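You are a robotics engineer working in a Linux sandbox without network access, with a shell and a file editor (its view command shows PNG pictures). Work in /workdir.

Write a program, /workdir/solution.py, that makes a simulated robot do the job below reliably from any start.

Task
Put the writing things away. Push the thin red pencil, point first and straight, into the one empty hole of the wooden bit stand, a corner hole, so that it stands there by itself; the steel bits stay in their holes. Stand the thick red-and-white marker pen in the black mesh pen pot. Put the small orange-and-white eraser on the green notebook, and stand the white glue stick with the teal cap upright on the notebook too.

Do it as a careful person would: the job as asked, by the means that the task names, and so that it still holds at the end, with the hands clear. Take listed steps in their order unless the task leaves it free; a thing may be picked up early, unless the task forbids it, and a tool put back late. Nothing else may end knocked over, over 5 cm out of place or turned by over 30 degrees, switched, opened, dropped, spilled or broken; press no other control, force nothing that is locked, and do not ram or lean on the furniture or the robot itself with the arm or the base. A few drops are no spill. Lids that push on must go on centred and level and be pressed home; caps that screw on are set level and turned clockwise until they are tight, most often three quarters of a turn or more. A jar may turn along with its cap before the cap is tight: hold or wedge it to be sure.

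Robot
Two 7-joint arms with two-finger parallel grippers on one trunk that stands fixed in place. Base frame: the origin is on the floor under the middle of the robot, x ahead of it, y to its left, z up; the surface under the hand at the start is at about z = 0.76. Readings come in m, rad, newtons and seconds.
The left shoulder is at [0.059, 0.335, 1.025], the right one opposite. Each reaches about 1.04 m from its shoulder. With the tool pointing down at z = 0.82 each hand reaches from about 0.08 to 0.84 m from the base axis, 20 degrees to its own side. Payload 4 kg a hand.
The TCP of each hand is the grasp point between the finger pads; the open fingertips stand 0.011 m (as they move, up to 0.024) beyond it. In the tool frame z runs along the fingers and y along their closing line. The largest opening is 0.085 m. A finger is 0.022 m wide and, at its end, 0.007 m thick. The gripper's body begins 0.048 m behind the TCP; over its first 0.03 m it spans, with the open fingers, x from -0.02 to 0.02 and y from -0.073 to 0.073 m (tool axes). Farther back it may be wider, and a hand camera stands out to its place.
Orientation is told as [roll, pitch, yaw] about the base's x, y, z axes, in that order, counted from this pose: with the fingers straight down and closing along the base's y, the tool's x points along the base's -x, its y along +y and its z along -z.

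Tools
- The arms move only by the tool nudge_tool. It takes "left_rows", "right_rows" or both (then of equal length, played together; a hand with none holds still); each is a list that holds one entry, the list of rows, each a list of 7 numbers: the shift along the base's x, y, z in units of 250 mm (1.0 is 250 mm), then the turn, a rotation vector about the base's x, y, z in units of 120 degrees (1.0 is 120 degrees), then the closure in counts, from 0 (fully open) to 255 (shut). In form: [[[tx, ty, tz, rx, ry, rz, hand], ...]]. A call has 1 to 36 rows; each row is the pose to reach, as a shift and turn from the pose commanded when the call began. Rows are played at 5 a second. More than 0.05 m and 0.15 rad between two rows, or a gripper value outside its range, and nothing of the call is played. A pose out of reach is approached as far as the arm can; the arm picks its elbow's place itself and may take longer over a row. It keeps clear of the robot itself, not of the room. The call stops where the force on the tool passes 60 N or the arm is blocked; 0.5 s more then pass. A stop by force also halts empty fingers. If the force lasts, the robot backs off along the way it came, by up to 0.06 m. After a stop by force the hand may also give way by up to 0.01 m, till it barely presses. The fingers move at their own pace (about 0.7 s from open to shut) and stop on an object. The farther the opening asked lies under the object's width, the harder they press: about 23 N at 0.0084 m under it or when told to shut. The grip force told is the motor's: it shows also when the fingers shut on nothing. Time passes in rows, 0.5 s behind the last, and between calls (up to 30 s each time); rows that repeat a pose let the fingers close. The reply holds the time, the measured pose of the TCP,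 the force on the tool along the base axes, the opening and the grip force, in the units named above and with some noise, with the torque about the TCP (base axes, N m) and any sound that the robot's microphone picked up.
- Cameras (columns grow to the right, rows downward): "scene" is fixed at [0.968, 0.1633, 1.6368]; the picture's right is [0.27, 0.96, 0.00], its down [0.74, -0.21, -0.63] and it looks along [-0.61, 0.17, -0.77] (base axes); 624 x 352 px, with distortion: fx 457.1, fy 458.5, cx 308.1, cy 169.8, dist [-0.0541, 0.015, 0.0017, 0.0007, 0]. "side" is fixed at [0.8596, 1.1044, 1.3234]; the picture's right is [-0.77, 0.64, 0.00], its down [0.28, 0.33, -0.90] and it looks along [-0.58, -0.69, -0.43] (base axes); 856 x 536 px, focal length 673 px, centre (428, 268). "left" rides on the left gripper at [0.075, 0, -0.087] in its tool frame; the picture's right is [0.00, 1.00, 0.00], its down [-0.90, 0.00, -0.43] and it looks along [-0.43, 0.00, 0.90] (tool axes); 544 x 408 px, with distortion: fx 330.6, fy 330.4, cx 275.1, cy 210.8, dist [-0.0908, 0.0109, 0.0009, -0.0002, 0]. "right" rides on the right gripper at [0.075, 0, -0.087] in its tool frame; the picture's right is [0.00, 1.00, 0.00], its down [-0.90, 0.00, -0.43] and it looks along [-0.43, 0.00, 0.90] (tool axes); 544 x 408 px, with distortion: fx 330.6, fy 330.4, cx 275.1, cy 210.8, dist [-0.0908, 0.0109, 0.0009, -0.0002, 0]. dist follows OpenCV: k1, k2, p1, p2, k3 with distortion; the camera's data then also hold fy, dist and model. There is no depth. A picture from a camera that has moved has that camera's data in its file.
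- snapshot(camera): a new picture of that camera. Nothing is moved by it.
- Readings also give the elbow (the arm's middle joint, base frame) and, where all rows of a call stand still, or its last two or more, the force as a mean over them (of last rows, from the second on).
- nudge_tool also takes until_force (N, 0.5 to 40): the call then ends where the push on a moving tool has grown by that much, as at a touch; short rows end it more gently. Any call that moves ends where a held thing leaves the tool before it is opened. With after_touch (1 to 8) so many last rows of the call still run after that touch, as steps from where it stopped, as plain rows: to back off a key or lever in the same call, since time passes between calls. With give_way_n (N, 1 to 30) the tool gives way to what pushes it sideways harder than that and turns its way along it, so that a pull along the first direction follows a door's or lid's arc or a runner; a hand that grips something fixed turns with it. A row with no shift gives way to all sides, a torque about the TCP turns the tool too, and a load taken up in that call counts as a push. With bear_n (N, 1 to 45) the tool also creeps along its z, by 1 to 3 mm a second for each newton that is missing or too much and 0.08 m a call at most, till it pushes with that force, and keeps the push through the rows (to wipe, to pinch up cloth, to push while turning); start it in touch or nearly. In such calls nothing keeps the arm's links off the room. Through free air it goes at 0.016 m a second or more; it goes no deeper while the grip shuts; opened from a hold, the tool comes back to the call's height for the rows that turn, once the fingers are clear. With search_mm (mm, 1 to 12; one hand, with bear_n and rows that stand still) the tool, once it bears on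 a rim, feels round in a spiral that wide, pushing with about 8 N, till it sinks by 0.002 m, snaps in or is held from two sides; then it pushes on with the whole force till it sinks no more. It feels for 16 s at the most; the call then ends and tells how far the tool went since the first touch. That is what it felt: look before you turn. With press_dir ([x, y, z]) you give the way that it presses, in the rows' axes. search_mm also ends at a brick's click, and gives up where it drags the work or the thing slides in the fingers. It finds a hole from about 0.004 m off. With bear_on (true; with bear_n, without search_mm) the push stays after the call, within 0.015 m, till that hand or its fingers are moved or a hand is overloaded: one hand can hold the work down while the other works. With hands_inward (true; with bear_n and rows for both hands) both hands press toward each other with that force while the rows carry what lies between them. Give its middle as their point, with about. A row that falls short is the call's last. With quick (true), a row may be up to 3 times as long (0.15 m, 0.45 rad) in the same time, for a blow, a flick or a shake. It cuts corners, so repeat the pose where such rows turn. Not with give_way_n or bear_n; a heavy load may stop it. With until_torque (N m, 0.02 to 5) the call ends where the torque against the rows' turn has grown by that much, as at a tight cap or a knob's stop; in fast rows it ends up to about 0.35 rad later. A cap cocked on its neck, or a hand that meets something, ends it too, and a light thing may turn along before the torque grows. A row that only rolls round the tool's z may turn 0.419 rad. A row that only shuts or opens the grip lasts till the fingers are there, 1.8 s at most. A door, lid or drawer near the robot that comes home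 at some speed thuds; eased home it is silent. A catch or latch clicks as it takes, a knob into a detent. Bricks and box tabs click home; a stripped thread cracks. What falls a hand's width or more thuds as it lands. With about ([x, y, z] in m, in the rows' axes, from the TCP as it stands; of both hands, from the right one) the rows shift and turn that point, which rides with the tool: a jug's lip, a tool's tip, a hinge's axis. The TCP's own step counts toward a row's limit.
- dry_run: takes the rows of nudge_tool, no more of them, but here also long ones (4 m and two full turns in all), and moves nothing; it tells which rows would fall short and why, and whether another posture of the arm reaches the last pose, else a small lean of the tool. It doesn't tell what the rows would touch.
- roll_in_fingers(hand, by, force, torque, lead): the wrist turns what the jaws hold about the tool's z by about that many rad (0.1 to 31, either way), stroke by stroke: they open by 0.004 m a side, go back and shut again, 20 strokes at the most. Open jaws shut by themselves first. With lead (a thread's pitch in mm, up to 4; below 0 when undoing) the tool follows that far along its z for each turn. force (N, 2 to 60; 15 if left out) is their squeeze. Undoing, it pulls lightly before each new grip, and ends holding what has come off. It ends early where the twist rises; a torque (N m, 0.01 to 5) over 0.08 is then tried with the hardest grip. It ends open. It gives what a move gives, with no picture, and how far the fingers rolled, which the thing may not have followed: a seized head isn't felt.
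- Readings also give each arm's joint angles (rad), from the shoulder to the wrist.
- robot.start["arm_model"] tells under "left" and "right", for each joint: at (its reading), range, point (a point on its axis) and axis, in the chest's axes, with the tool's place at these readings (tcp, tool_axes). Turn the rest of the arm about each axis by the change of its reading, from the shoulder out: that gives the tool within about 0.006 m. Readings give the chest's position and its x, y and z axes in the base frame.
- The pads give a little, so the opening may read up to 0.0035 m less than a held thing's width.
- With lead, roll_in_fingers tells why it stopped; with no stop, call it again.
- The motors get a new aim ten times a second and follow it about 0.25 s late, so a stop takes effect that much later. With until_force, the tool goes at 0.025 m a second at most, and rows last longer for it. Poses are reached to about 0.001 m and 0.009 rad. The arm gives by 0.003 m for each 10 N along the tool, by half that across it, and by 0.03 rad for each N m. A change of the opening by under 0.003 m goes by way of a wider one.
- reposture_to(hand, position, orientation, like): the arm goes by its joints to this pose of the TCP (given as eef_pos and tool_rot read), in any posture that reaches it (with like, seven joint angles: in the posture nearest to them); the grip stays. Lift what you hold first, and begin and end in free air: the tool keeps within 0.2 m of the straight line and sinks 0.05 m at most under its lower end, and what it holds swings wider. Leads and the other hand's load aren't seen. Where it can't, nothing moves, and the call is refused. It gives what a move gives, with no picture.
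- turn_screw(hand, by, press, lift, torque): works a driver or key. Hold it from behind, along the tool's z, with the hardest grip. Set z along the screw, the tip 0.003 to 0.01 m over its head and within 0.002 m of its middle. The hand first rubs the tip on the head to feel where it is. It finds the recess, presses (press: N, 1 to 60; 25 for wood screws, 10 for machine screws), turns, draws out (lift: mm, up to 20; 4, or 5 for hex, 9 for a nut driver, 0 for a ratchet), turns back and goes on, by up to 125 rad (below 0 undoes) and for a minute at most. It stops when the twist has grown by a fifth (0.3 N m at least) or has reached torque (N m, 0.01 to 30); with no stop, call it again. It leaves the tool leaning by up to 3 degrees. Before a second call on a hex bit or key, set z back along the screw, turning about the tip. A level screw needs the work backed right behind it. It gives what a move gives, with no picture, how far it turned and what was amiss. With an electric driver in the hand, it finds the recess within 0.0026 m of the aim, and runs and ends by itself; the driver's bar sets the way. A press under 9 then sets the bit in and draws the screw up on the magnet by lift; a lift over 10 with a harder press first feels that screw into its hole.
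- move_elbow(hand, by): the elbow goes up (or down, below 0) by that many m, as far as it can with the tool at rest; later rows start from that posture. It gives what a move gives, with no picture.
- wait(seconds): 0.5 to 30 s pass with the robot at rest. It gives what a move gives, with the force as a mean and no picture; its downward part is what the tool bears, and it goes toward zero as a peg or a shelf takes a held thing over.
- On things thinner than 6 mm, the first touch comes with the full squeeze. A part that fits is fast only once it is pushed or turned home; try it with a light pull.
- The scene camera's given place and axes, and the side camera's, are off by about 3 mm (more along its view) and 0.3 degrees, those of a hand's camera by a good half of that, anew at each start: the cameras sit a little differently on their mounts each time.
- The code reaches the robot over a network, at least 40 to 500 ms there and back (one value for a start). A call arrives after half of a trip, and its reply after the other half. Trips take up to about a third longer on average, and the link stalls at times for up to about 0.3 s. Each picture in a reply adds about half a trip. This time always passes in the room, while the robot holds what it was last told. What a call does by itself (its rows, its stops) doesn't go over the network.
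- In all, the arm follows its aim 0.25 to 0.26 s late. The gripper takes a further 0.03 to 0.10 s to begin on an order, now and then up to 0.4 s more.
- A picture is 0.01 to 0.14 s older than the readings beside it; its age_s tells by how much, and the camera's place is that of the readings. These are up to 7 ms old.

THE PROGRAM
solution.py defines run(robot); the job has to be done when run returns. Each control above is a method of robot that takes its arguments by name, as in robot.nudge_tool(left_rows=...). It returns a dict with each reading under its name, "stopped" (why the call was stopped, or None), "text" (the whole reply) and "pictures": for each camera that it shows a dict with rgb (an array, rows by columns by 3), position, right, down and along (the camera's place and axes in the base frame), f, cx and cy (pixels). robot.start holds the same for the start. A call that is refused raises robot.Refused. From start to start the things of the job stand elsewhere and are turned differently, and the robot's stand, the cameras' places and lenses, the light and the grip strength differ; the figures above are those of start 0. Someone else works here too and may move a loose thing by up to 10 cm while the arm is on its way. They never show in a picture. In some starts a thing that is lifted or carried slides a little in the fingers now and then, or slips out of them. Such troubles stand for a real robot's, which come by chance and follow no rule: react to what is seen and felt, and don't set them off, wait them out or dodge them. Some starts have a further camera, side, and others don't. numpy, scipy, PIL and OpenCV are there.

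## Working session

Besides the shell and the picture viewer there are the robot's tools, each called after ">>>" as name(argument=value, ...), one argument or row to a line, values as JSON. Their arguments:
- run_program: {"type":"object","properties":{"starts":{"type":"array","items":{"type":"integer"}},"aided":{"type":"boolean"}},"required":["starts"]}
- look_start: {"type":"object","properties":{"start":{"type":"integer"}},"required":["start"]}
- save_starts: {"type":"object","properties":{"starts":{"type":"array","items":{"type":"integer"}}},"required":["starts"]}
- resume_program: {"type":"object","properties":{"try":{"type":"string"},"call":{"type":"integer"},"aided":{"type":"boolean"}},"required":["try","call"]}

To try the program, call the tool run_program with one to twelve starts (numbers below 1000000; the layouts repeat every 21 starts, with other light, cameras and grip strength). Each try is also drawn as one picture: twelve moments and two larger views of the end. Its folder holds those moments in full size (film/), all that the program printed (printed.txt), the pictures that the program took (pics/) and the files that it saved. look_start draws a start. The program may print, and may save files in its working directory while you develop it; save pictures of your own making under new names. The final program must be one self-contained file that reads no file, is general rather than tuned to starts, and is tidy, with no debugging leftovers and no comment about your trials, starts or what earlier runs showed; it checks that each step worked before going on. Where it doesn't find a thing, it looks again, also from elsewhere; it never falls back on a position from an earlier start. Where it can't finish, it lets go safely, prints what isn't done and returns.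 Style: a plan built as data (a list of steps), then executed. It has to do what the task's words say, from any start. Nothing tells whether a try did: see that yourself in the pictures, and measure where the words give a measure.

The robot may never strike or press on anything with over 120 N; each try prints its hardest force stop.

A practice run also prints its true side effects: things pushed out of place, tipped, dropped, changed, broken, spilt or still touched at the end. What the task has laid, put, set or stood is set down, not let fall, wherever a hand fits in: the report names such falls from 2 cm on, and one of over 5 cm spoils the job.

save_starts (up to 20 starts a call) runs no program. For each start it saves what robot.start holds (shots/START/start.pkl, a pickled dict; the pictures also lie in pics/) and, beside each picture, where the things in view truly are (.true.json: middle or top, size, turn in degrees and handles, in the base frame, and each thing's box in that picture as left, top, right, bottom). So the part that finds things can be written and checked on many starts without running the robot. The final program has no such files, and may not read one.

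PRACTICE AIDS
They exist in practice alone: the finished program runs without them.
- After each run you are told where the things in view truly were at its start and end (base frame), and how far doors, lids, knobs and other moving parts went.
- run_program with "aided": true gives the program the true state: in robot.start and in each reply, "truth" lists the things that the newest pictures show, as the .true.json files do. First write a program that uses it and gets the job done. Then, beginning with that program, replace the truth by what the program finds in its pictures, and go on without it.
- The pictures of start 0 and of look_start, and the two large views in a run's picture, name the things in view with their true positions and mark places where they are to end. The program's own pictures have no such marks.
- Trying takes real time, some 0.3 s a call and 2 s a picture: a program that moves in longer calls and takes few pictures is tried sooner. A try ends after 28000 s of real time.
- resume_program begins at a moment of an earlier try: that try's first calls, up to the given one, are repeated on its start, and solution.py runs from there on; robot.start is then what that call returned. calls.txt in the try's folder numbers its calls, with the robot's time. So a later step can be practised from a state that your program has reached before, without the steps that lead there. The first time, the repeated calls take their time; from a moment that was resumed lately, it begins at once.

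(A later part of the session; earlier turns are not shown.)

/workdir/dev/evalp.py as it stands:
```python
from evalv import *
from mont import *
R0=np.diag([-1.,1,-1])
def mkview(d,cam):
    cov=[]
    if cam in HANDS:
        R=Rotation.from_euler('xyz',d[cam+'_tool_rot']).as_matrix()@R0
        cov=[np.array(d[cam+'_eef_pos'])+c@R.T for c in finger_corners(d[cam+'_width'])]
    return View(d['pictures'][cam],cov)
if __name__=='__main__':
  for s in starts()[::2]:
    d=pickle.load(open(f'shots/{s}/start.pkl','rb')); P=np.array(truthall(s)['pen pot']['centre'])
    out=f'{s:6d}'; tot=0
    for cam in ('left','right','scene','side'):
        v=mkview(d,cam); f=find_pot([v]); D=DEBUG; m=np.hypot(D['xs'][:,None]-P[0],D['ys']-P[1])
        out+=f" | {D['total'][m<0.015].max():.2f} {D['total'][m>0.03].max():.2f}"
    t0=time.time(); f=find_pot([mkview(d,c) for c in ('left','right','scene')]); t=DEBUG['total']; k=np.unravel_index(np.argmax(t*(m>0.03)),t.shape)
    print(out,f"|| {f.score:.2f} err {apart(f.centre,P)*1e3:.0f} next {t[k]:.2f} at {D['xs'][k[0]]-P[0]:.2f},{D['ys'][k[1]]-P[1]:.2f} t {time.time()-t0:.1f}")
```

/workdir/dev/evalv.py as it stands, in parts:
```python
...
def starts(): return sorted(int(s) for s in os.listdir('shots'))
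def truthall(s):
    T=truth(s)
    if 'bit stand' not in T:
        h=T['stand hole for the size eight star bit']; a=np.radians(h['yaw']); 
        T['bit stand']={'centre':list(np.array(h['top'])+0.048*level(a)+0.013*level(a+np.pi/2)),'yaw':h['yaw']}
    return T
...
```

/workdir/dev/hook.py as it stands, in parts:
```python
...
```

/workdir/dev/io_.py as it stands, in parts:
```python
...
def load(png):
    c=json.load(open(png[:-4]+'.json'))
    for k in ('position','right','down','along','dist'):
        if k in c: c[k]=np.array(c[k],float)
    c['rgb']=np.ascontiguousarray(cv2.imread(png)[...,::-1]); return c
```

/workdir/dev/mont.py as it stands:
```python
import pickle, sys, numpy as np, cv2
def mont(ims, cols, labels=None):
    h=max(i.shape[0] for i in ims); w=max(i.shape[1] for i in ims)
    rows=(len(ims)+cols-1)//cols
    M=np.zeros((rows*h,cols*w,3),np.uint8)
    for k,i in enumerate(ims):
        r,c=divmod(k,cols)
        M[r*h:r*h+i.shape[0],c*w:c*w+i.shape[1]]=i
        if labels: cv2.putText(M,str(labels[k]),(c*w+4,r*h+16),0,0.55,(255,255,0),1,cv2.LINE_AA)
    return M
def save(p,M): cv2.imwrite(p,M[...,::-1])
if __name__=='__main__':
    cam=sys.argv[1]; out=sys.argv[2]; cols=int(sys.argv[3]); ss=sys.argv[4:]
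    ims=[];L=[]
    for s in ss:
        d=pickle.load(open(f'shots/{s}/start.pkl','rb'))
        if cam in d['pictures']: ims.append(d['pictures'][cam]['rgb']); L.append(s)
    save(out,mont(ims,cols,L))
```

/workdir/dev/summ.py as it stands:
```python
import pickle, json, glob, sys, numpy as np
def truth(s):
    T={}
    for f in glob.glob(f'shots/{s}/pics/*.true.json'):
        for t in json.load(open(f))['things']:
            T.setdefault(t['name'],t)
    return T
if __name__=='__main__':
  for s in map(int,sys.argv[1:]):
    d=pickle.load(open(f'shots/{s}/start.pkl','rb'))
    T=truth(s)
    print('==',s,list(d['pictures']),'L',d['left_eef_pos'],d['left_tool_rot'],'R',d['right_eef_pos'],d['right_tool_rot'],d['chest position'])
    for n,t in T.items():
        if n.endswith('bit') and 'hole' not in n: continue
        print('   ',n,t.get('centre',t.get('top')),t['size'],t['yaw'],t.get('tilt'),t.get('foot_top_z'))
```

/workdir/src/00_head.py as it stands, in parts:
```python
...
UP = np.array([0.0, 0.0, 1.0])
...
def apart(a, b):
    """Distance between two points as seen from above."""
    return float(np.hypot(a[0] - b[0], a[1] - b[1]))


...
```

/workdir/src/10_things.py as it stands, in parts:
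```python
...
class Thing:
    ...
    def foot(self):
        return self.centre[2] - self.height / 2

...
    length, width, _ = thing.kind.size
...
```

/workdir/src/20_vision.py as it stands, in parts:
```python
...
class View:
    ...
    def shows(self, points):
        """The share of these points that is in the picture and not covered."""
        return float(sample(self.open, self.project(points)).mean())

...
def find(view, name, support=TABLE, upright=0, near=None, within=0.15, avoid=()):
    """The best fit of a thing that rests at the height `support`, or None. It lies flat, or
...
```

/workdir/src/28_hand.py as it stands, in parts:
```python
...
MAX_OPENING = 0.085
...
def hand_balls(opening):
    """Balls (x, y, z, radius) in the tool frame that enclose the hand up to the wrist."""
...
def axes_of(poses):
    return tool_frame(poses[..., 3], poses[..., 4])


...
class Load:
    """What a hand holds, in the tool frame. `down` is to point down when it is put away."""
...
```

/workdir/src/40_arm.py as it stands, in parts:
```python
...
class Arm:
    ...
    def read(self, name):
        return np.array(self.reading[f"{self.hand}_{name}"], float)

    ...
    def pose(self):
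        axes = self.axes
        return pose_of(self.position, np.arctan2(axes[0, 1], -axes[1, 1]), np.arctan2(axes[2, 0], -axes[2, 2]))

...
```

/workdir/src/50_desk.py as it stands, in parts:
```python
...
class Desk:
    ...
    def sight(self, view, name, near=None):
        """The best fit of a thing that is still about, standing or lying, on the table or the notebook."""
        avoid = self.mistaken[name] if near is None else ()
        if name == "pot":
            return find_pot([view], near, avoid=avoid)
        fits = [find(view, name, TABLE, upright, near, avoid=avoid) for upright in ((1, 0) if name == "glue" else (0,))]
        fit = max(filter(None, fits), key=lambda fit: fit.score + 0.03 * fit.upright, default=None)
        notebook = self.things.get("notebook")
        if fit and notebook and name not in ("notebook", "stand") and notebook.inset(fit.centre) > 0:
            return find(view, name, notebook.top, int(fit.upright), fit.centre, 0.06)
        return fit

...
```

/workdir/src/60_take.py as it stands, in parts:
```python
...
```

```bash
        places = [np.array([*place, TABLE]) for place in VANTAGES]
        places = [None] + ([self.last_seen[name]] if name in self.last_seen else []) + places
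        while True:
            if name in self.things and sure and name not in self.sure:
                self.look_at(self.things[name].centre, 0.3)
                if not self.look_again(name):
                    self.mistaken[name].append(self.last_seen[name])
            if name in self.things:
                return self.things[name]
            if not places:
                self.mistaken[name].clear()
                raise Setback(f"the {name} is nowhere to be seen")
            place = places.pop(0)
            if place is None:
                self.survey(self.fixed_views(), [name])
            else:
                self.look_at(place, 0.42)
                self.survey([self.arm.view()], [name])

    def look_again(self, name, others=True):
        """Looks for a thing near its known place with the working hand; forgets it if it isn't there."""
        view = self.arm.view()
        fit = self.sight(view, name, self.things[name].centre)
        hidden = 1 - view.shows(outline_of(fit)) if fit else 1.0
        if hidden > 0.6 or fit.score < SURE[name] * (1 - (1.0 if name == "pot" else 0.25) * hidden):
            self.forget(name)
            return None
        self.believe(fit)
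        self.sure.add(name)
        if others:
            self.notice(view, [other for other in self.things if other != name and other not in self.put_away])
        return view

    def effort(self, hand, poses):
        """The cost of getting a hand to these poses, and of trying again what has failed."""
        start = self.arms[hand].pose
        cost = duration(nearest_turn(poses, start) - start)
        if self.arm and hand != self.arm.hand:
            cost = cost + CHANGE_OF_HAND
        for failed_hand, pose in self.failed:
            if failed_hand == hand:
                cost = cost + 15 * ramp(duration(nearest_turn(poses, pose) - pose), 0.9, 0.0)
        return cost

    def use(self, hand):
        """Sets one arm to work, after parking the other."""
        if self.arm is not self.arms[hand]:
            self.park(self.arms[HANDS[1 - HANDS.index(hand)]])
            self.arm = self.arms[hand]
        return self.arm

    def park(self, arm):
        poses = pose_of(arm.shoulder + [0.22, 0.27 * np.sign(arm.shoulder[1]), 0.08], YAWS, 0.0)
        costs = pose_cost(arm.shoulder, poses, arm.balls(), self.posts()) + self.effort(arm.hand, poses)
        self.go(arm, poses[np.argmin(costs)])

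    def go(self, arm, pose, then=()):
        if not arm.travel(pose, self.posts(), then):
            arm.unwind()
            if not arm.travel(pose, self.posts(), then):
                self.failed.append((arm.hand, pose))
                raise Setback(f"the {arm.hand} arm finds no way there")

    def look_at(self, point, distance, yaws=YAWS, tilts=(0.0, 0.2, 0.45, 0.7, 0.9)):
        """Brings a hand's camera to the most convenient of these views of a point."""
        poses = looking_at(point, *grid(yaws, tilts).T, distance)
        hands = [self.arm.hand] if self.arm and self.arm.load else HANDS
        costs = [pose_cost(self.arms[hand].shoulder, poses, self.arms[hand].balls(), self.posts())
                 + self.effort(hand, poses) + 2 * poses[:, 4] for hand in hands]
        index, choice = np.unravel_index(np.argmin(costs), np.shape(costs))
        self.go(self.use(hands[index]), poses[choice])
E
cat > src/60_take.py <<'E'


# ---------------------------------------------------------------- picking up

PLAY = 0.026        # how much wider than a thing the fingers open


@dataclass
class Grip:
    pose: np.ndarray
    load: Load
    dislike: float
    hand: str = ""

    @property
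    def opening(self):
        return min(self.load.width + PLAY, MAX_OPENING)


def grip_on(thing, pose, down, width, dislike):
    axes = axes_of(pose)
    return Grip(pose, Load(thing.name, (thing.centre - pose[:3]) @ axes, thing.axis @ axes, down @ axes, width), dislike)


def low_pinch(point, support, yaw, tilt, width):
    """The pose in which the pads pinch over `point` with their lowest corner just above the support."""
    tip = fingertip(width)
    pose = pose_with([-PAD_HALF_WIDTH * min(tilt / 0.7, 1.0), 0.0, tip], point, yaw, tilt)
    pose[2] = support + 0.001 + tip * np.cos(tilt) + PAD_HALF_WIDTH * np.sin(tilt)
    return pose


def grips_on(thing, step):
    """All the ways to take a thing. A rod that lies is taken with the fingers slanting toward
    the end that is to go down; slanting as much the other way then stands it up."""
    length, width, _ = thing.kind.size
    if thing.upright:
        pinch = thing.centre + (step.pinch - length / 2) * UP
        return [grip_on(thing, pose_with([0, 0, 0.008], pinch, yaw, tilt), -UP, width, 3 * tilt)
                for yaw, tilt in grid(YAWS, (0.0, 0.35, 0.7, 0.95))]
    if not step.ends:
        return [grip_on(thing, low_pinch(thing.centre, thing.foot, thing.yaw + quarter * np.pi / 2, tilt, span),
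                        -UP, span, 3 * tilt + 60 * span)
                for quarter, span in enumerate((width, length, width, length)) for tilt in (0.0, 0.3, 0.6, 0.85)]
    grips = []
    for end, (tilt, shorter, dislike) in itertools.product(step.ends, ((0.785, 0.0, 0.0), (0.61, step.spare, 5.0))):
        down = end * thing.axis
        pinch = thing.centre + (length / 2 - step.pinch + shorter) * down
        pose = low_pinch(pinch, thing.foot, np.arctan2(down[1], down[0]), tilt, width)
        grips.append(grip_on(thing, pose, down, width, dislike))
    return grips


def puts_for(desk, step, hand, load):
    """All the poses in which a hand could put its load away, and their costs."""
    spots = step.spots(desk, step)
    yaws = np.tile(YAWS, len(spots))
    feet, dislike = np.repeat(spots[:, :3], len(YAWS), 0), np.repeat(spots[:, 3], len(YAWS))
    poses = pose_with(load.foot, feet, yaws, load.tilt)
    shoulder, posts = desk.arms[hand].shoulder, desk.posts(step.thing, step.target)
    balls = np.vstack([hand_balls(min(load.width + PLAY, MAX_OPENING)), load.balls()])
    costs = np.max([pose_cost(shoulder, stage, balls, posts)
                    for stage in (poses, moved(poses, *step.hover), moved(poses, back=0.08))], axis=0)
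    if step.target == "stand":
        outward = unit(np.sign(desk.hole) * [1, 1, 0]) @ desk.things["stand"].frame.T
        costs += 2 * ramp(level(yaws) @ outward, 0.0, -0.8)
    return poses, costs + dislike


def best_grip(desk, step, thing):
    """The hand and grip that make taking a thing and putting it away easiest, and the cost."""
    grips = grips_on(thing, step)
    poses = np.array([grip.pose for grip in grips])
    posts = desk.posts(thing.name, *(["notebook"] if thing.foot > TABLE + 0.005 else []))
    choices = []
    for hand, arm in desk.arms.items():
        puts, efforts = {}, desk.effort(hand, poses)
        for grip, effort in zip(grips, efforts):
            key = (round(grip.load.tilt, 2), grip.load.width)
            if key not in puts:
                puts[key] = puts_for(desk, step, hand, grip.load)
            put_poses, put_costs = puts[key]
            stages = np.array([grip.pose, moved(grip.pose, up=0.06)])
            cost = (grip.dislike + effort + pose_cost(arm.shoulder, stages, hand_balls(grip.opening), posts).max()
                    + np.min(put_costs + duration(nearest_turn(put_poses, grip.pose) - grip.pose)))
            choices.append((cost, replace(grip, hand=hand)))
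    cost, grip = min(choices, key=lambda choice: choice[0])
    return grip, cost


def line_up(desk, step):
    """Brings open fingers right above a thing, following it if it is moved, and gives the grip."""
    settled = False
    for _ in range(10):
        thing = desk.locate(step.thing)
        grip, cost = best_grip(desk, step, thing)
        if cost > RULED_OUT and step.thing in desk.sure:
            raise Setback(f"no grip on the {step.thing} serves")
        arm = desk.use(grip.hand)
        arm.opening = grip.opening
        above = moved(grip.pose, up=thing.top + 0.012 - grip.pose[2] + 0.025)
        miss = nearest_turn(above, arm.pose) - arm.pose
        if settled and np.linalg.norm(miss[:3]) < 0.008 and np.linalg.norm(miss[3:]) < 0.1:
            return grip
        if settled:
            desk.go(arm, above, then=[grip.pose])
        else:
            poses = looking_at(thing.centre, grip.pose[3], np.array([0.2, 0.45, 0.7, 0.9]), 0.25 + thing.height / 2)
            costs = pose_cost(arm.shoulder, poses, arm.balls(), desk.posts()) + 2 * np.abs(poses[:, 4] - grip.pose[4])
            desk.go(arm, poses[np.argmin(costs)], then=[above, grip.pose] if cost < RULED_OUT else [])
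        seen = desk.look_again(step.thing, others=not settled)
        settled = bool(seen) and apart(thing.centre, desk.things[step.thing].centre) < (0.015 if settled else 0.05)
    raise Setback(f"the {step.thing} doesn't stay where it was seen")


def take(desk, step):
    """Picks a thing up and lifts it a little."""
    grip = line_up(desk, step)
    arm, thing = desk.arm, desk.things[step.thing]
    desk.failed.append((arm.hand, grip.pose))
    if thing.upright:
        if arm.lower(grip.pose, 3.0, step=0.005):
            raise Setback(f"the fingers met the {step.thing} too early")
    else:
        growth = (fingertip(grip.load.width) - fingertip(grip.opening)) * np.cos(grip.pose[4])
        touched = arm.lower(moved(grip.pose, up=-growth - 0.005), 3.0, step=0.004)
        if arm.position[2] > grip.pose[2] + 0.004:
            raise Setback(f"the fingers met something beside the {step.thing}")
        if touched:
            arm.follow(moved(arm.pose, up=growth + 0.0008))
    arm.set_fingers(SHUT)
    width = float(arm.read("width"))
    if not 0.45 * min(thing.kind.size) < width < grip.load.width + 0.005:
        arm.set_fingers(grip.opening)
        desk.forget(step.thing)
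        raise Setback(f"the fingers missed the {step.thing}")
    desk.failed.pop()
    arm.load = replace(grip_on(thing, arm.pose, axes_of(grip.pose) @ grip.load.down, width, 0.0).load, width=width)
    arm.load.centre[1] = arm.load.axis[1] = arm.load.down[1] = 0.0
    arm.load.axis = grip.load.axis
    desk.taken_from = arm.pose
    desk.forget(step.thing)
    arm.follow(moved(arm.pose, up=0.04))
E
cat > src/70_put.py <<'E'


# ---------------------------------------------------------------- putting away

def find_empty_hole(desk):
    """Looks closely at the stand's four corner holes, from further sides while in doubt."""
    votes = np.zeros(len(CORNER_HOLES))
    for _ in range(4):
        stand = desk.locate("stand")
        desk.look_at(stand.centre, 0.24, tilts=(0.2, 0.45))
        view = desk.look_again("stand")
        desk.failed.append((desk.arm.hand, desk.arm.pose))
        if view:
            desk.believe(fit_holes(view, desk.things["stand"]))
            corners = desk.things["stand"].point(CORNER_HOLES)
            if view.shows(corners) > 0.99:
                votes += emptiness(view, corners)
            if np.diff(np.sort(votes))[-1] > 0.1:
                desk.hole = CORNER_HOLES[np.argmax(votes)]
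                desk.failed.clear()
                return
    raise Setback("no corner hole looks empty")


def hole_spots(desk, step):
    return np.array([[*desk.things["stand"].point(desk.hole - HOLE_DEPTH * UP), 0.0]])


def pot_spots(desk, step):
    return np.array([[*desk.things["pot"].centre[:2], TABLE + POT_FLOOR, 0.0]])


def notebook_spots(desk, step):
    """Places well inside the cover. The first thing goes off the middle, to leave room for the second."""
    notebook = desk.things["notebook"]
    local = grid((-0.05, -0.025, 0.0, 0.025, 0.05), (-0.03, 0.0, 0.03), (notebook.height / 2,))
    points = notebook.point(local)
    others = [thing for thing in desk.things.values()
              if thing.name not in ("notebook", step.thing) and notebook.inset(thing.centre) > 0]
    free = np.abs(local[:, 0]) > 0.04
    if others:
        free = np.array([min(apart(point, other.centre) for other in others) > 0.065 for point in points])
    return np.column_stack([points, 30 * np.linalg.norm(local[:, :2], axis=1) + 30 * ~free])


def bring(desk, step):
    """Carries the load to just over its target, following that if it is moved.
    Gives the pose in which to put it and the last picture."""
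    arm, view = desk.arm, None
    for _ in range(6):
        prepare(desk, step)
        poses, costs = puts_for(desk, step, arm.hand, arm.load)
        hovers = moved(poses, *step.hover)
        choice = np.argmin(costs + desk.effort(arm.hand, hovers))
        if costs[choice] > RULED_OUT:
            raise Setback(f"the {arm.hand} hand can't get at the {step.target}")
        miss = nearest_turn(hovers[choice], arm.pose) - arm.pose
        if view and np.linalg.norm(miss[:3]) < 0.02 and np.linalg.norm(miss[3:]) < 0.15:
            return poses[choice], view
        desk.go(arm, hovers[choice], then=[poses[choice]])
        view = desk.look_again(step.target, others=False)
    raise Setback(f"the {step.target} doesn't stay where it was seen")


def let_go(desk):
    """Opens the fingers and draws them back; the thing is taken to be where they left it."""
    arm = desk.arm
    load, arm.load = arm.load, None
    desk.believe(Thing(load.name, arm.in_room(load.centre), arm.axes @ load.axis))
    arm.set_fingers(min(load.width + 0.02, MAX_OPENING))
    arm.follow(moved(arm.pose, back=0.05), moved(arm.pose, back=0.08, up=0.03))


def set_down(desk, step):
    """Lowers the load onto its target until it touches, and lets go there."""
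    pose, _ = bring(desk, step)
    arm = desk.arm
    clear = step.hover[0] if step.target == "pot" else 0.025
    arm.follow(moved(pose, up=step.hover[0]), moved(pose, up=clear))
    if not arm.lower(moved(pose, up=-0.025), 3.0, step=0.004):
        raise Setback(f"the {step.thing} met nothing where the {step.target} should be")
    if arm.position[2] > pose[2] + 0.035:
        desk.forget(step.target)
        raise Setback(f"the {step.thing} met something on its way down")
    let_go(desk)


def push_in(desk, step):
    """Lines the pencil's point up with the hole by sight and pushes it home. If it lands beside
    the hole, the picture of that tells exactly where the point is."""
    pose, view = bring(desk, step)
    arm, load = desk.arm, desk.arm.load
    desk.believe(fit_holes(view, desk.things["stand"]))
    hole, contrast = centre_hole(view, desk.things["stand"].point(desk.hole))
    if contrast < 0.25:
        desk.forget("stand")
        raise Setback("the empty hole doesn't show where it should")
    tip = pencil_point(view, arm.in_room(load.foot), arm.axes @ load.down)
    for _ in range(6):
        load.centre = load.centre + arm.in_tool(tip) - load.foot
        pose = pose_with(load.foot, hole, pose[3], load.tilt)
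        arm.follow(moved(pose, up=max(arm.position[2] - pose[2], 0.008)), moved(pose, up=0.008))
        arm.lower(moved(pose, up=-HOLE_DEPTH - 0.008), 3.0, step=0.002)
        view = arm.view()
        tip = pencil_point(view, arm.in_room(load.foot), arm.axes @ load.down)
        if tip[2] < hole[2] - 0.6 * HOLE_DEPTH and apart(tip, hole) < 0.005:
            arm.lower(moved(arm.pose, up=-0.005), 6.0, step=0.001)
            let_go(desk)
            return
        tip = view.on_plane(view.project(tip), hole[2])[0]
        arm.follow(moved(arm.pose, up=0.008))
        tip = tip + 0.008 * UP
    raise Setback("the pencil doesn't find the hole")


def pencil_stands(desk, view):
    hole = hole_spots(desk, None)[0, :3]
    fit = find(view, "pencil", hole[2], -1, hole, 0.06)
    return fit if fit and fit.score > 0.66 and apart(fit.centre, hole) < 0.015 else None


def marker_stands(desk, view):
    fit = find_in_pot(view, desk.things["pot"])
    return replace(fit, centre=desk.things["pot"].centre * [1, 1, 0] + fit.centre[2] * UP, axis=UP) if fit.score > 0.5 else None


def on_notebook(name, upright):
    def check(desk, view):
        fit = desk.sight(view, name, desk.things[name].centre)
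        good = fit and fit.score > 0.7 and fit.upright == upright and desk.things["notebook"].inset(fit.centre) > 0.02
        return fit if good else None
    return check
E
cat > src/80_plan.py <<'E'


# ---------------------------------------------------------------- the plan

@dataclass(frozen=True)
class Step:
    words: str
    thing: str
    target: str
    spots: object           # gives the places (x, y, z, dislike) for the thing's foot
    put: object
    check: object           # gives the thing if a picture shows it put away
    hover: tuple            # up, back and aside from the end pose: there the target is looked at again
    ends: tuple = ()        # the ends (along its x) that may go down; none if it is laid flat
    pinch: float = 0.0      # how far from that end it is gripped ...
    spare: float = 0.0      # ... and by how much less at a flatter slant


PLAN = [
    Step("push the pencil into the empty hole of the bit stand", "pencil", "stand",
         hole_spots, push_in, pencil_stands, hover=(0.037, 0.0, 0.03), ends=(1,), pinch=0.115, spare=0.01),
    Step("stand the marker in the pen pot", "marker", "pot",
         pot_spots, set_down, marker_stands, hover=(0.12, 0.0, 0.07), ends=(-1, 1), pinch=0.118),
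    Step("put the eraser on the notebook", "eraser", "notebook",
         notebook_spots, set_down, on_notebook("eraser", False), hover=(0.11, 0.0, 0.0)),
    Step("stand the glue stick on the notebook", "glue", "notebook",
         notebook_spots, set_down, on_notebook("glue", True), hover=(0.09, 0.0, 0.0), ends=(-1,), pinch=0.066),
]
TRIES = 6


def prepare(desk, step):
    """Makes sure that a step's target is known."""
    desk.locate(step.target)
    if step.target == "stand" and desk.hole is None:
        find_empty_hole(desk)


def confirm(desk, step):
    """Tells whether a step's result is there to be seen, looking from a second place if need be."""
    for first in (True, False):
        if step.thing not in desk.things:
            return False
        if not first:
            desk.look_at(desk.things[step.thing].centre, 0.33, tilts=(0.7, 0.9))
        fit = step.check(desk, desk.arm.view())
        if fit:
            desk.believe(fit)
            desk.put_away.add(step.thing)
            return True
    desk.forget(step.thing)
    return False


def recover(desk, step, setback):
    """Gets the hand clear after a setback."""
    arm = desk.arm
    if isinstance(setback, Slipped):
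        desk.last_seen[step.thing] = np.append(arm.position[:2], TABLE)
    if arm and arm.position[2] < TABLE + 0.25:
        try:
            arm.follow(moved(arm.pose, up=0.06))
        except Setback as second:
            print(f"  and {second}")


def carry_out(desk, step):
    for _ in range(TRIES):
        try:
            if not (desk.arm and desk.arm.load):
                prepare(desk, step)
                desk.locate("pot", sure=True)
                take(desk, step)
            step.put(desk, step)
            if confirm(desk, step):
                return True
            print(f"  the {step.thing} isn't where it belongs")
        except Setback as setback:
            print(f"  {setback}")
            recover(desk, step, setback)
    return False


def run(robot):
    desk = Desk(robot)
    for step in PLAN:
        print(step.words)
        desk.failed.clear()
        if not carry_out(desk, step):
            print(f"NOT DONE: {step.words}")
    desk.park(desk.arm)
E
cat >> src/10_things.py <<'E'


def outline_of(thing):
    """Points spread over a thing, to tell how much of it a picture shows."""
    length, width, _ = thing.kind.size
    spine = thing.centre + np.linspace(-0.5, 0.5, 7)[:, None] * length * thing.axis
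    sides = np.array([[1, 0, 0], [0, 1, 0]]) if thing.upright else thing.frame.T[1:2]
    return np.vstack([spine + way * width / 2 * side for side in sides for way in (-1, 1)])
E
cat > dev/hook.py <<'E'


# ======== DEV HOOK ========
import time as _time, traceback as _tb
_LOG = open("log.txt", "w")
_T = {}
_N = {'pencil':'pencil','marker pen':'marker','glue stick':'glue','eraser':'eraser','notebook':'notebook','bit stand':'stand','pen pot':'pot'}
def _log(*a):
    print(*a, file=_LOG); _LOG.flush()
def _f(v, k=3): return '[' + ' '.join(f'{x:.{k}f}' for x in np.ravel(v)) + ']'
class _Proxy:
    def __init__(s, r):
        s._r = r; s.start = r.start; s.Refused = r.Refused; s.n = 0; s.t = 0; s.truth(r.start, True)
    def truth(s, reply, quiet=False):
        for t in reply.get('truth', []):
            if 'hole' in t['name']: _T['hole'] = t
            n = _N.get(t['name'])
            if n:
                o = _T.get(n); _T[n] = t
                if o and (np.linalg.norm(np.array(o['centre']) - t['centre']) > 0.0025):
                    _log(f"      TRUTH {n} {_f(o['centre'])} -> {_f(t['centre'])} yaw {o['yaw']}->{t['yaw']} tilt {t.get('tilt')} z {t.get('foot_top_z')}")
    def __getattr__(s, name):
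        def call(**kw):
            s.n += 1
            try: r = getattr(s._r, name)(**kw)
            except s.Refused as e:
                _log(f'#{s.n} {name} REFUSED {e}'); s.n -= 1; raise
            if name == 'snapshot': _log(f"#{s.n} snap {kw['camera']}"); s.truth(r)
            elif name == 'dry_run':
                if 'fall short' in r['text']: _log(f"#{s.n} dry {r['text'][:330]!r}")
            else:
                h = kw.get('hand') or ('left' if 'left_rows' in kw else 'right'); rows = kw.get(h + '_rows', [[]])[0]
                R = Rotation.from_euler('xyz', r[h + '_tool_rot']).as_matrix() @ TOOL_AT_REST
                _log(f"#{s.n} t{r['time_s']} {name[:5]} {h[0]} n{len(rows)}{' uf' if 'until_force' in kw else ''} p{_f(r[h+'_eef_pos'],4)} y{np.degrees(np.arctan2(R[0,1],-R[1,1])):.0f} t{np.degrees(np.arctan2(R[2,0],-R[2,2])):.0f} w{r[h+'_width']} q{_f(r[h+'_joint angles'][2:],1)}"
                     + (f" STOP {r['stopped'][:110]}" if r['stopped'] else '') + ''.join(f' {k}={r[k]}' for k in r if 'sound' in k or 'hear' in k))
            return r
        return call
def _err(t):
    n = t.name
    if n not in _T: return ''
    d = t.centre - _T[n]['centre']; y = np.degrees(t.yaw) - _T[n]['yaw'] + (90 if n == 'notebook' else 0)
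    y = (y + 90) % 180 - 90 if n in ('notebook', 'stand') else (y + 180) % 360 - 180
    return f"err {_f(d*1e3,0)}" + ('' if t.upright else f' {y:.1f}')
_believe = Desk.believe
def _b(s, t):
    _log(f"    see {t.name} {t.score:.2f} {_f(t.centre[:2])}{' up' if t.upright else ''} {_err(t)}"); _believe(s, t)
Desk.believe = _b
def _wrap(name, show):
    f = globals()[name]
    def g(*a, **k):
        t0 = _time.process_time(); r = f(*a, **k); _log(f'    {name} {show(r, *a)} cpu {_time.process_time()-t0:.1f}'); return r
    globals()[name] = g
_wrap('best_grip', lambda r, *a: f'{r[0].hand} {_f(r[0].pose,2)} w{r[0].load.width} cost {r[1]:.1f}')
_wrap('best_route', lambda r, *a: f'to {_f(a[1],2)} cost {r[1]:.1f}')
_wrap('emptiness', lambda r, v, h: f"{_f(r,2)} true {np.argmin([apart(p,_T['hole']['top']) for p in h]) if 'hole' in _T else ''}")
_wrap('centre_hole', lambda r, v, h: f"{r[1]:.2f} shift {_f((r[0]-h)[:2]*1e3,1)} err {_f((r[0]-_T['hole']['top'])[:2]*1e3,1) if 'hole' in _T else ''}")
_wrap('pencil_point', lambda r, v, t, ax: f"{_f(r,4)} shift {_f((r-t)*1e3,1)} true {_T.get('pencil',{}).get('centre')} {_T.get('pencil',{}).get('tilt')} {_T.get('pencil',{}).get('foot_top_z')}")
_wrap('find_in_pot', lambda r, *a: f'{r.score:.2f} {_f(r.axis,2)} {_err(r)}')
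_look = Desk.look_again
def _la(s, name, *a, **k):
    old = s.things[name].centre; sight = s.sight; got = []
    def spy(view, n, near=None):
        f = sight(view, n, near)
        if n == name: got.append((f, view))
        return f
    s.sight = spy
    try: r = _look(s, name, *a, **k)
    finally: del s.sight
    if not r:
        f, v = got[0]; _log(f'    LOST {name}', f and f'{f.score:.2f} shows {v.shows(outline_of(f)):.2f} {_err(f)}')
    return r
Desk.look_again = _la
_print = print
def print(*a, **k):
    _print(*a, **k)
    if 'file' not in k: _log('>>>', *a)
_run = run
def run(robot):
    try: _run(_Proxy(robot))
    except Exception:
        _log(_tb.format_exc()); raise
E
cat > dev/build.sh <<'E'
#!/bin/bash
cd /workdir; cat src/*.py > solution.py
[ "$1" = dev ] && cat dev/hook.py >> solution.py
python3 -c "import ast;ast.parse(open('solution.py').read())" && wc -l solution.py
E
chmod +x dev/build.sh; dev/build.sh dev
cat > dev/offline.py <<'E'
# survey + first grip choices on saved starts
import sys,os,time,pickle; sys.path.insert(0,'dev')
from evalv import truthall, starts
exec(''.join(open(f'src/{f}').read() for f in sorted(os.listdir('src'))))
N={'pencil':'pencil','marker':'marker pen','glue':'glue stick','eraser':'eraser','notebook':'notebook','stand':'bit stand','pot':'pen pot'}
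class R: pass
ss=[int(a) for a in sys.argv[2:]] or starts()
for s in ss:
    r=R(); r.start=pickle.load(open(f'shots/{s}/start.pkl','rb')); T=truthall(s)
    if 'noside' in sys.argv[1]: r.start['pictures'].pop('side',None)
    t0=time.time(); d=Desk(r); out=f'{s:6d} {time.time()-t0:.1f}s'
    for n in KINDS:
        if n not in d.things: out+=f' {n}:MISSING'; continue
        e=apart(d.things[n].centre,T[N[n]]['centre'])
        if e>0.02 or (n=='glue' and not d.things[n].upright): out+=f" {n}:{e*1e3:.0f}mm({d.things[n].score:.2f}{' SURE' if n in d.sure else ''})"
    out+=' unsure '+','.join(n for n in KINDS if n not in d.sure)
    if 'grip' in sys.argv[1]:
        d.hole=CORNER_HOLES[np.argmin([apart(p,T['stand hole for the size eight star bit']['top']) for p in d.things['stand'].point(CORNER_HOLES)])]
        for st in PLAN:
            t0=time.time(); g,c=best_grip(d,st,d.things[st.thing]); out+=f'\n      {st.thing} {g.hand} y{np.degrees(g.pose[3]):.0f} t{np.degrees(g.pose[4]):.0f} w{g.load.width} cost {c:.1f} ({time.time()-t0:.1f}s)' if 'v' in sys.argv[1] else f' | {g.hand[0]} t{np.degrees(g.pose[4]):.0f} {c:.0f}'
            if st.thing=='pencil': d.things['pencil']=Thing('pencil',hole_spots(d,st)[0,:3]+0.086*UP,-UP)
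            else: d.things.pop(st.thing)
    print(out,flush=True)
E
python3 dev/offline.py gripv 0 3; python3 dev/offline.py grip $(seq 1 20)
```

```text
1423 solution.py
     0 0.7s glue:60mm(0.89 SURE) unsure 
      pencil left y-90 t45 w0.0076 cost 9.4 (0.0s)
      marker left y-91 t45 w0.018 cost 6.1 (0.0s)
      eraser left y115 t0 w0.022 cost 5.9 (0.2s)
      glue left y46 t45 w0.025 cost 9.7 (0.0s)
     3 1.4s glue:65mm(0.89 SURE) unsure eraser,stand
      pencil left y-135 t45 w0.0076 cost 7.0 (0.0s)
      marker left y44 t45 w0.018 cost 9.9 (0.0s)
      eraser right y22 t49 w0.062 cost 14.2 (0.2s)
      glue left y16 t35 w0.025 cost 15.8 (0.0s)
     1 0.9s unsure eraser,notebook | l t45 8 | l t45 7 | l t49 11 | l t0 6
     2 1.9s unsure stand,pot | l t45 5 | l t45 8 | l t17 12 | l t20 7
     3 1.5s glue:65mm(0.89 SURE) unsure eraser,stand | l t45 7 | l t45 10 | r t49 14 | l t35 16
     4 1.6s unsure glue,eraser,notebook | l t45 5 | l t45 9 | l t49 11 | l t40 9
     5 1.6s unsure glue,eraser,notebook,stand | l t45 8 | l t45 6 | l t17 7 | l t0 6
     6 1.8s glue:82mm(0.89 SURE) unsure stand,pot | l t45 9 | l t45 6 | l t17 9 | l t45 11
     7 1.5s unsure marker,glue,stand | l t45 6 | l t45 8 | l t49 11 | r t54 10
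     8 1.1s glue:66mm(0.89 SURE) unsure notebook | l t45 5 | l t45 9 | l t34 10 | l t45 16
     9 1.9s unsure notebook,stand,pot | l t45 5 | l t45 8 | l t34 9 | l t20 8
    10 1.1s unsure eraser | r t45 7 | l t45 8 | l t17 10 | r t20 7
    11 0.9s glue:87mm(0.84 SURE) unsure notebook | l t45 7 | l t45 6 | l t0 6 | l t45 10
    12 1.2s unsure eraser,notebook | l t45 8 | l t45 7 | l t0 7 | l t0 6
    13 1.9s unsure eraser,notebook,pot | l t45 5 | l t45 10 | l t49 12 | l t20 6
    14 1.1s unsure eraser | l t45 39 | l t35 23 | l t34 9 | l t40 7
    15 1.1s unsure eraser | l t45 46 | l t35 18 | l t34 9 | l t40 7
    16 1.1s unsure notebook | l t45 5 | l t45 9 | l t34 11 | l t40 8
    17 1.1s unsure glue,eraser | l t45 9 | l t45 7 | l t0 7 | l t20 7
    18 1.6s unsure glue,pot | r t45 6 | r t45 8 | l t0 7 | r t20 7
    19 1.1s unsure notebook | l t45 5 | l t45 34 | l t34 8 | r t40 8
    20 1.0s unsure  | l t45 5 | l t45 9 | r t34 10 | r t20 6
```

```bash
cd /workdir && wc -l src/*; python3 dev/summ.py 14 15 19 | grep -v screw | cut -c1-90; python3 dev/mont.py left view/a.png 2 14 15 19 0; python3 - <<'E'
import sys,os,pickle; sys.path.insert(0,'dev')
from evalp import *
for s in starts():
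    d=pickle.load(open(f'shots/{s}/start.pkl','rb')); G=truthall(s)['glue stick']['centre']
    for cam in d['pictures']:
        v=mkview(d,cam); a=find(v,'glue',upright=1); b=find(v,'glue')
        if a and b and b.score>a.score+0.02 and b.score>0.7: print(s,cam,round(a.score,2),round(b.score,2),round(apart(a.centre,G)*1e3),round(v.shows(outline_of(a)),2),end=' | ')
E
```

```text
   52 src/00_head.py
  130 src/10_things.py
  159 src/20_vision.py
   37 src/25_pot.py
   78 src/26_stand.py
   97 src/28_hand.py
  122 src/30_model.py
  139 src/40_arm.py
  162 src/50_desk.py
  143 src/60_take.py
  132 src/70_put.py
   91 src/80_plan.py
 1342 total
== 14 ['scene', 'right', 'left', 'side'] L [0.4078, 0.2122, 1.1613] [0.0, 0.0, 0.0] R [0.3
    pencil [0.509, 0.057, 0.764] [0.172, 0.008, 0.008] -135.0 0 [0.76, 0.768]
    stand hole for the size eight star bit [0.626, 0.05, 0.77] [0.008, 0.008] -135.0 None 
    marker pen [0.651, 0.198, 0.769] [0.135, 0.02, 0.018] -135.0 0 [0.76, 0.778]
    pen pot [0.335, -0.171, 0.809] [0.08, 0.08, 0.098] -73.0 0 [0.76, 0.858]
    eraser [0.727, 0.27, 0.766] [0.062, 0.022, 0.012] 126.0 0 [0.76, 0.772]
    notebook [0.868, -0.03, 0.766] [0.155, 0.21, 0.013] 54.0 0 [0.76, 0.773]
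    glue stick [0.495, 0.089, 0.808] [0.025, 0.024, 0.097] 123.0 0 [0.76, 0.857]
== 15 ['scene', 'right', 'left', 'side'] L [0.4344, 0.1516, 1.1163] [-0.002, -0.001, 0.0] 
    pencil [0.544, -0.049, 0.764] [0.172, 0.008, 0.008] -135.0 0 [0.76, 0.768]
    stand hole for the size eight star bit [0.661, -0.056, 0.77] [0.008, 0.008] -135.0 Non
    marker pen [0.686, 0.092, 0.769] [0.135, 0.02, 0.018] -135.0 0 [0.76, 0.778]
    pen pot [0.537, -0.262, 0.809] [0.08, 0.08, 0.098] -13.0 0 [0.76, 0.858]
    eraser [0.776, 0.228, 0.766] [0.062, 0.022, 0.012] -57.0 0 [0.76, 0.772]
    notebook [0.875, 0.006, 0.766] [0.155, 0.21, 0.013] 49.0 0 [0.76, 0.773]
    glue stick [0.531, -0.012, 0.808] [0.025, 0.024, 0.097] -165.0 0 [0.76, 0.857]
    bit stand [0.636, -0.099, 0.769] [0.128, 0.056, 0.019] -135.0 0 [0.76, 0.779]
== 19 ['scene', 'right', 'left', 'side'] L [0.4284, 0.1677, 1.0805] [0.0, 0.0, 0.0] R [0.4
    pencil [0.544, 0.021, 0.764] [0.172, 0.008, 0.008] -135.0 0 [0.76, 0.768]
    stand hole for the size eight star bit [0.661, 0.015, 0.77] [0.008, 0.008] -135.0 None
    marker pen [0.686, 0.163, 0.769] [0.135, 0.02, 0.018] -135.0 0 [0.76, 0.778]
    pen pot [0.4, -0.081, 0.809] [0.08, 0.08, 0.098] -59.0 0 [0.76, 0.858]
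    eraser [0.617, 0.153, 0.766] [0.062, 0.022, 0.012] 51.0 0 [0.76, 0.772]
    notebook [0.881, 0.038, 0.766] [0.155, 0.21, 0.013] -136.0 0 [0.76, 0.773]
    glue stick [0.37, -0.192, 0.808] [0.025, 0.024, 0.097] -119.0 0 [0.76, 0.857]
0 right 0.86 0.89 3 1.0 | 1 right 0.72 0.79 5 0.88 | 3 right 0.83 0.89 1 1.0 | 4 right 0.71 0.73 3 1.0 | 6 right 0.82 0.89 4 1.0 | 7 left 0.75 0.8 4 0.77 | 8 right 0.85 0.89 0 1.0 | 11 right 0.79 0.84 2 1.0 | 13 left 0.69 0.73 4 0.61 | 18 scene 0.64 0.76 5 1.0 | 19 scene 0.71 0.75 4 1.0 | 21 right 0.84 0.87 2 1.0 | 22 scene 0.73 0.8 7 1.0 | 24 right 0.82 0.88 2 1.0 | 27 right 0.82 0.89 1 1.0 | 28 side 0.63 0.85 6 1.0 | 29 right 0.83 0.89 2 1.0 | 32 right 0.8 0.87 2 1.0 | 33 right 0.85 0.89 1 1.0 | 34 right 0.79 0.84 2 1.0 | 34 left 0.58 0.75 18 0.82 | 37 scene 0.81 0.85 1 1.0 | 39 side 0.85 0.92 4 1.0 | 40 scene 0.82 0.84 9 1.0 | 40 side 0.77 0.9 5 1.0 | 44 right 0.88 0.93 2 1.0 | 45 right 0.85 0.91 2 1.0 | 47 scene 0.75 0.8 4 1.0 | 48 right 0.83 0.91 3 1.0 | 50 right 0.83 0.88 3 1.0 | 52 scene 0.78 0.84 16 1.0 | 53 right 0.84 0.89 3 1.0 | 54 right 0.79 0.87 2 1.0 | 54 left 0.82 0.85 2 1.0 | 55 left 0.7 0.73 1 0.61 | 58 scene 0.83 0.86 6 1.0 | 900061 right 0.83 0.88 4 1.0 | 900063 right 0.79 0.85 2 1.0 | 900065 scene 0.79 0.81 7 1.0 | 900066 right 0.82 0.89 1 1.0 | 900067 scene 0.76 0.8 4 1.0 | 900071 right 0.8 0.88 0 1.0 | 900072 right 0.81 0.89 3 1.0 | 900073 right 0.81 0.92 2 1.0 | 900073 left 0.75 0.78 4 0.72 | 900075 right 0.68 0.73 7 1.0 | 900076 scene 0.67 0.71 15 1.0 | 900077 right 0.79 0.88 1 0.89 | 900078 right 0.64 0.71 23 0.46 | 
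```

View /workdir/view/a.png

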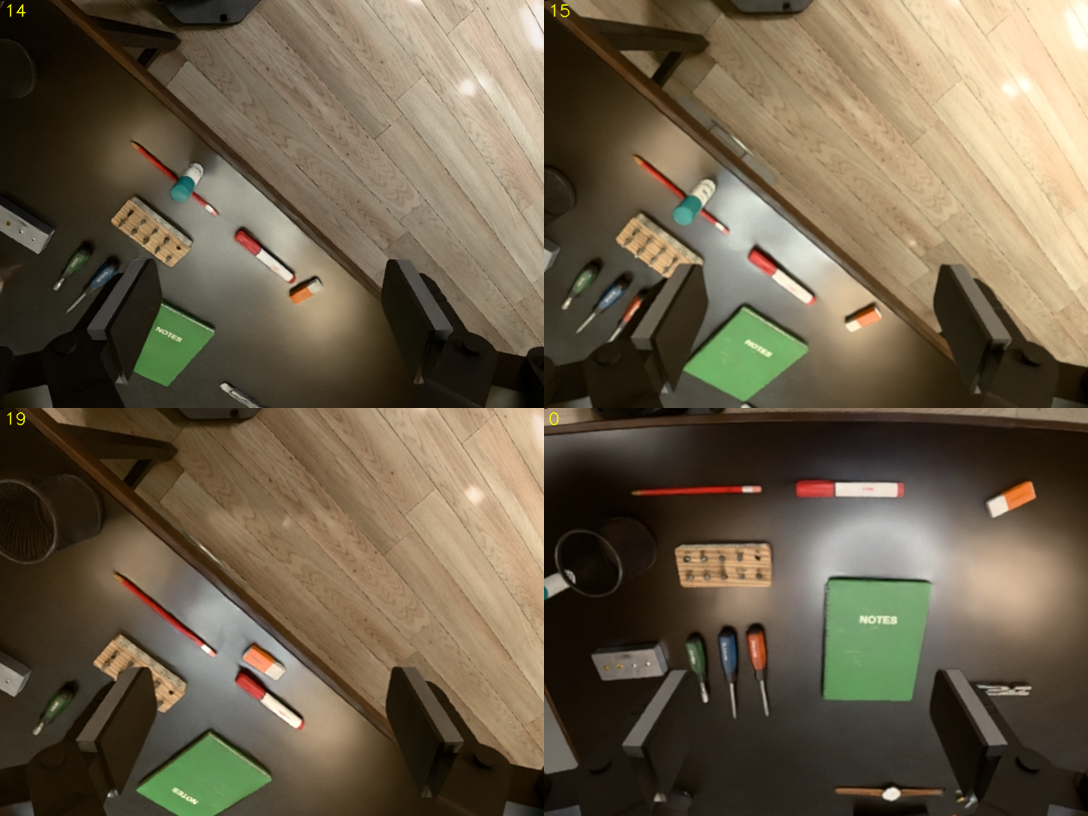

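```bash
cd /workdir && python3 - <<'E'
s=open('src/60_take.py').read()
a=s.index('PLAY = '); b=s.index('def low_pinch')
s=s[:a]+'''PLAYS = ((0.026, 0.0), (0.014, 4.0))    # how much wider than a thing the fingers open, and the dislike of that
RELEASE = 0.02                          # the same when they let go


@dataclass
class Grip:
    pose: np.ndarray
    load: Load
    dislike: float
    opening: float = MAX_OPENING
    hand: str = ""


def grip_on(thing, pose, down, width, dislike):
    axes = axes_of(pose)
    return Grip(pose, Load(thing.name, (thing.centre - pose[:3]) @ axes, thing.axis @ axes, down @ axes, width), dislike)


'''+s[b:]
s=s.replace('''    for end, (tilt, shorter, dislike) in itertools.product(step.ends, ((0.785, 0.0, 0.0), (0.61, step.spare, 5.0))):
        down = end * thing.axis
        pinch = thing.centre + (length / 2 - step.pinch + shorter) * down
''','''    for end, (reach, tilt, dislike) in itertools.product(step.ends, step.holds):
        down = end * thing.axis
        pinch = thing.centre + (length / 2 - reach) * down
''')
s=s.replace("(step.pinch - length / 2) * UP","(step.holds[0][0] - length / 2) * UP")
s=s.replace("hand_balls(min(load.width + PLAY, MAX_OPENING))","hand_balls(min(load.width + RELEASE, MAX_OPENING))")
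s=s.replace('''    grips = grips_on(thing, step)
''','''    grips = [replace(grip, opening=min(grip.load.width + play, MAX_OPENING), dislike=grip.dislike + dislike)
             for grip in grips_on(thing, step) for play, dislike in PLAYS]
''')
s=s.replace("key = (round(grip.load.tilt, 2), grip.load.width)","key = (round(grip.load.tilt, 2), round(grip.load.foot[2], 3), grip.load.width)")
open('src/60_take.py','w').write(s)
s=open('src/70_put.py').read()
s=s.replace("min(load.width + 0.02, MAX_OPENING)","min(load.width + RELEASE, MAX_OPENING)")
open('src/70_put.py','w').write(s)
s=open('src/80_plan.py').read()
s=s.replace('''    pinch: float = 0.0      # how far from that end it is gripped ...
    spare: float = 0.0      # ... and by how much less at a flatter slant
''','''    holds: tuple = ()       # ways to grip it: distance from that end, the fingers' slant, dislike
''')
s=s.replace("ends=(1,), pinch=0.115, spare=0.01)","ends=(1,),\n         holds=((0.115, 0.785, 0), (0.095, 0.785, 2), (0.135, 0.785, 3), (0.105, 0.61, 6), (0.085, 0.61, 7)))")
s=s.replace("ends=(-1, 1), pinch=0.118)","ends=(-1, 1),\n         holds=((0.118, 0.785, 0), (0.118, 0.61, 3), (0.116, 0.45, 7)))")
s=s.replace("ends=(-1,), pinch=0.066)","ends=(-1,),\n         holds=((0.066, 0.785, 0), (0.075, 0.61, 5)))")
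open('src/80_plan.py','w').write(s)
s=open('src/50_desk.py').read()
s=s.replace("0.03 * fit.upright","0.12 * fit.upright")
open('src/50_desk.py','w').write(s)
E
python3 dev/offline.py grip 0 3 14 15 19; dev/build.sh dev
```

```text
     0 0.7s unsure  | l t45 9 | l t45 6 | l t0 6 | l t0 6
     3 1.6s unsure glue,eraser,stand | l t45 7 | l t45 10 | r t49 14 | r t40 8
    14 1.1s unsure eraser | l t45 9 | l t26 16 | l t34 9 | l t40 7
    15 1.1s unsure eraser | l t45 10 | l t35 16 | l t34 9 | l t40 7
    19 1.2s unsure notebook | l t45 5 | l t45 16 | l t34 8 | r t40 8
1424 solution.py
```

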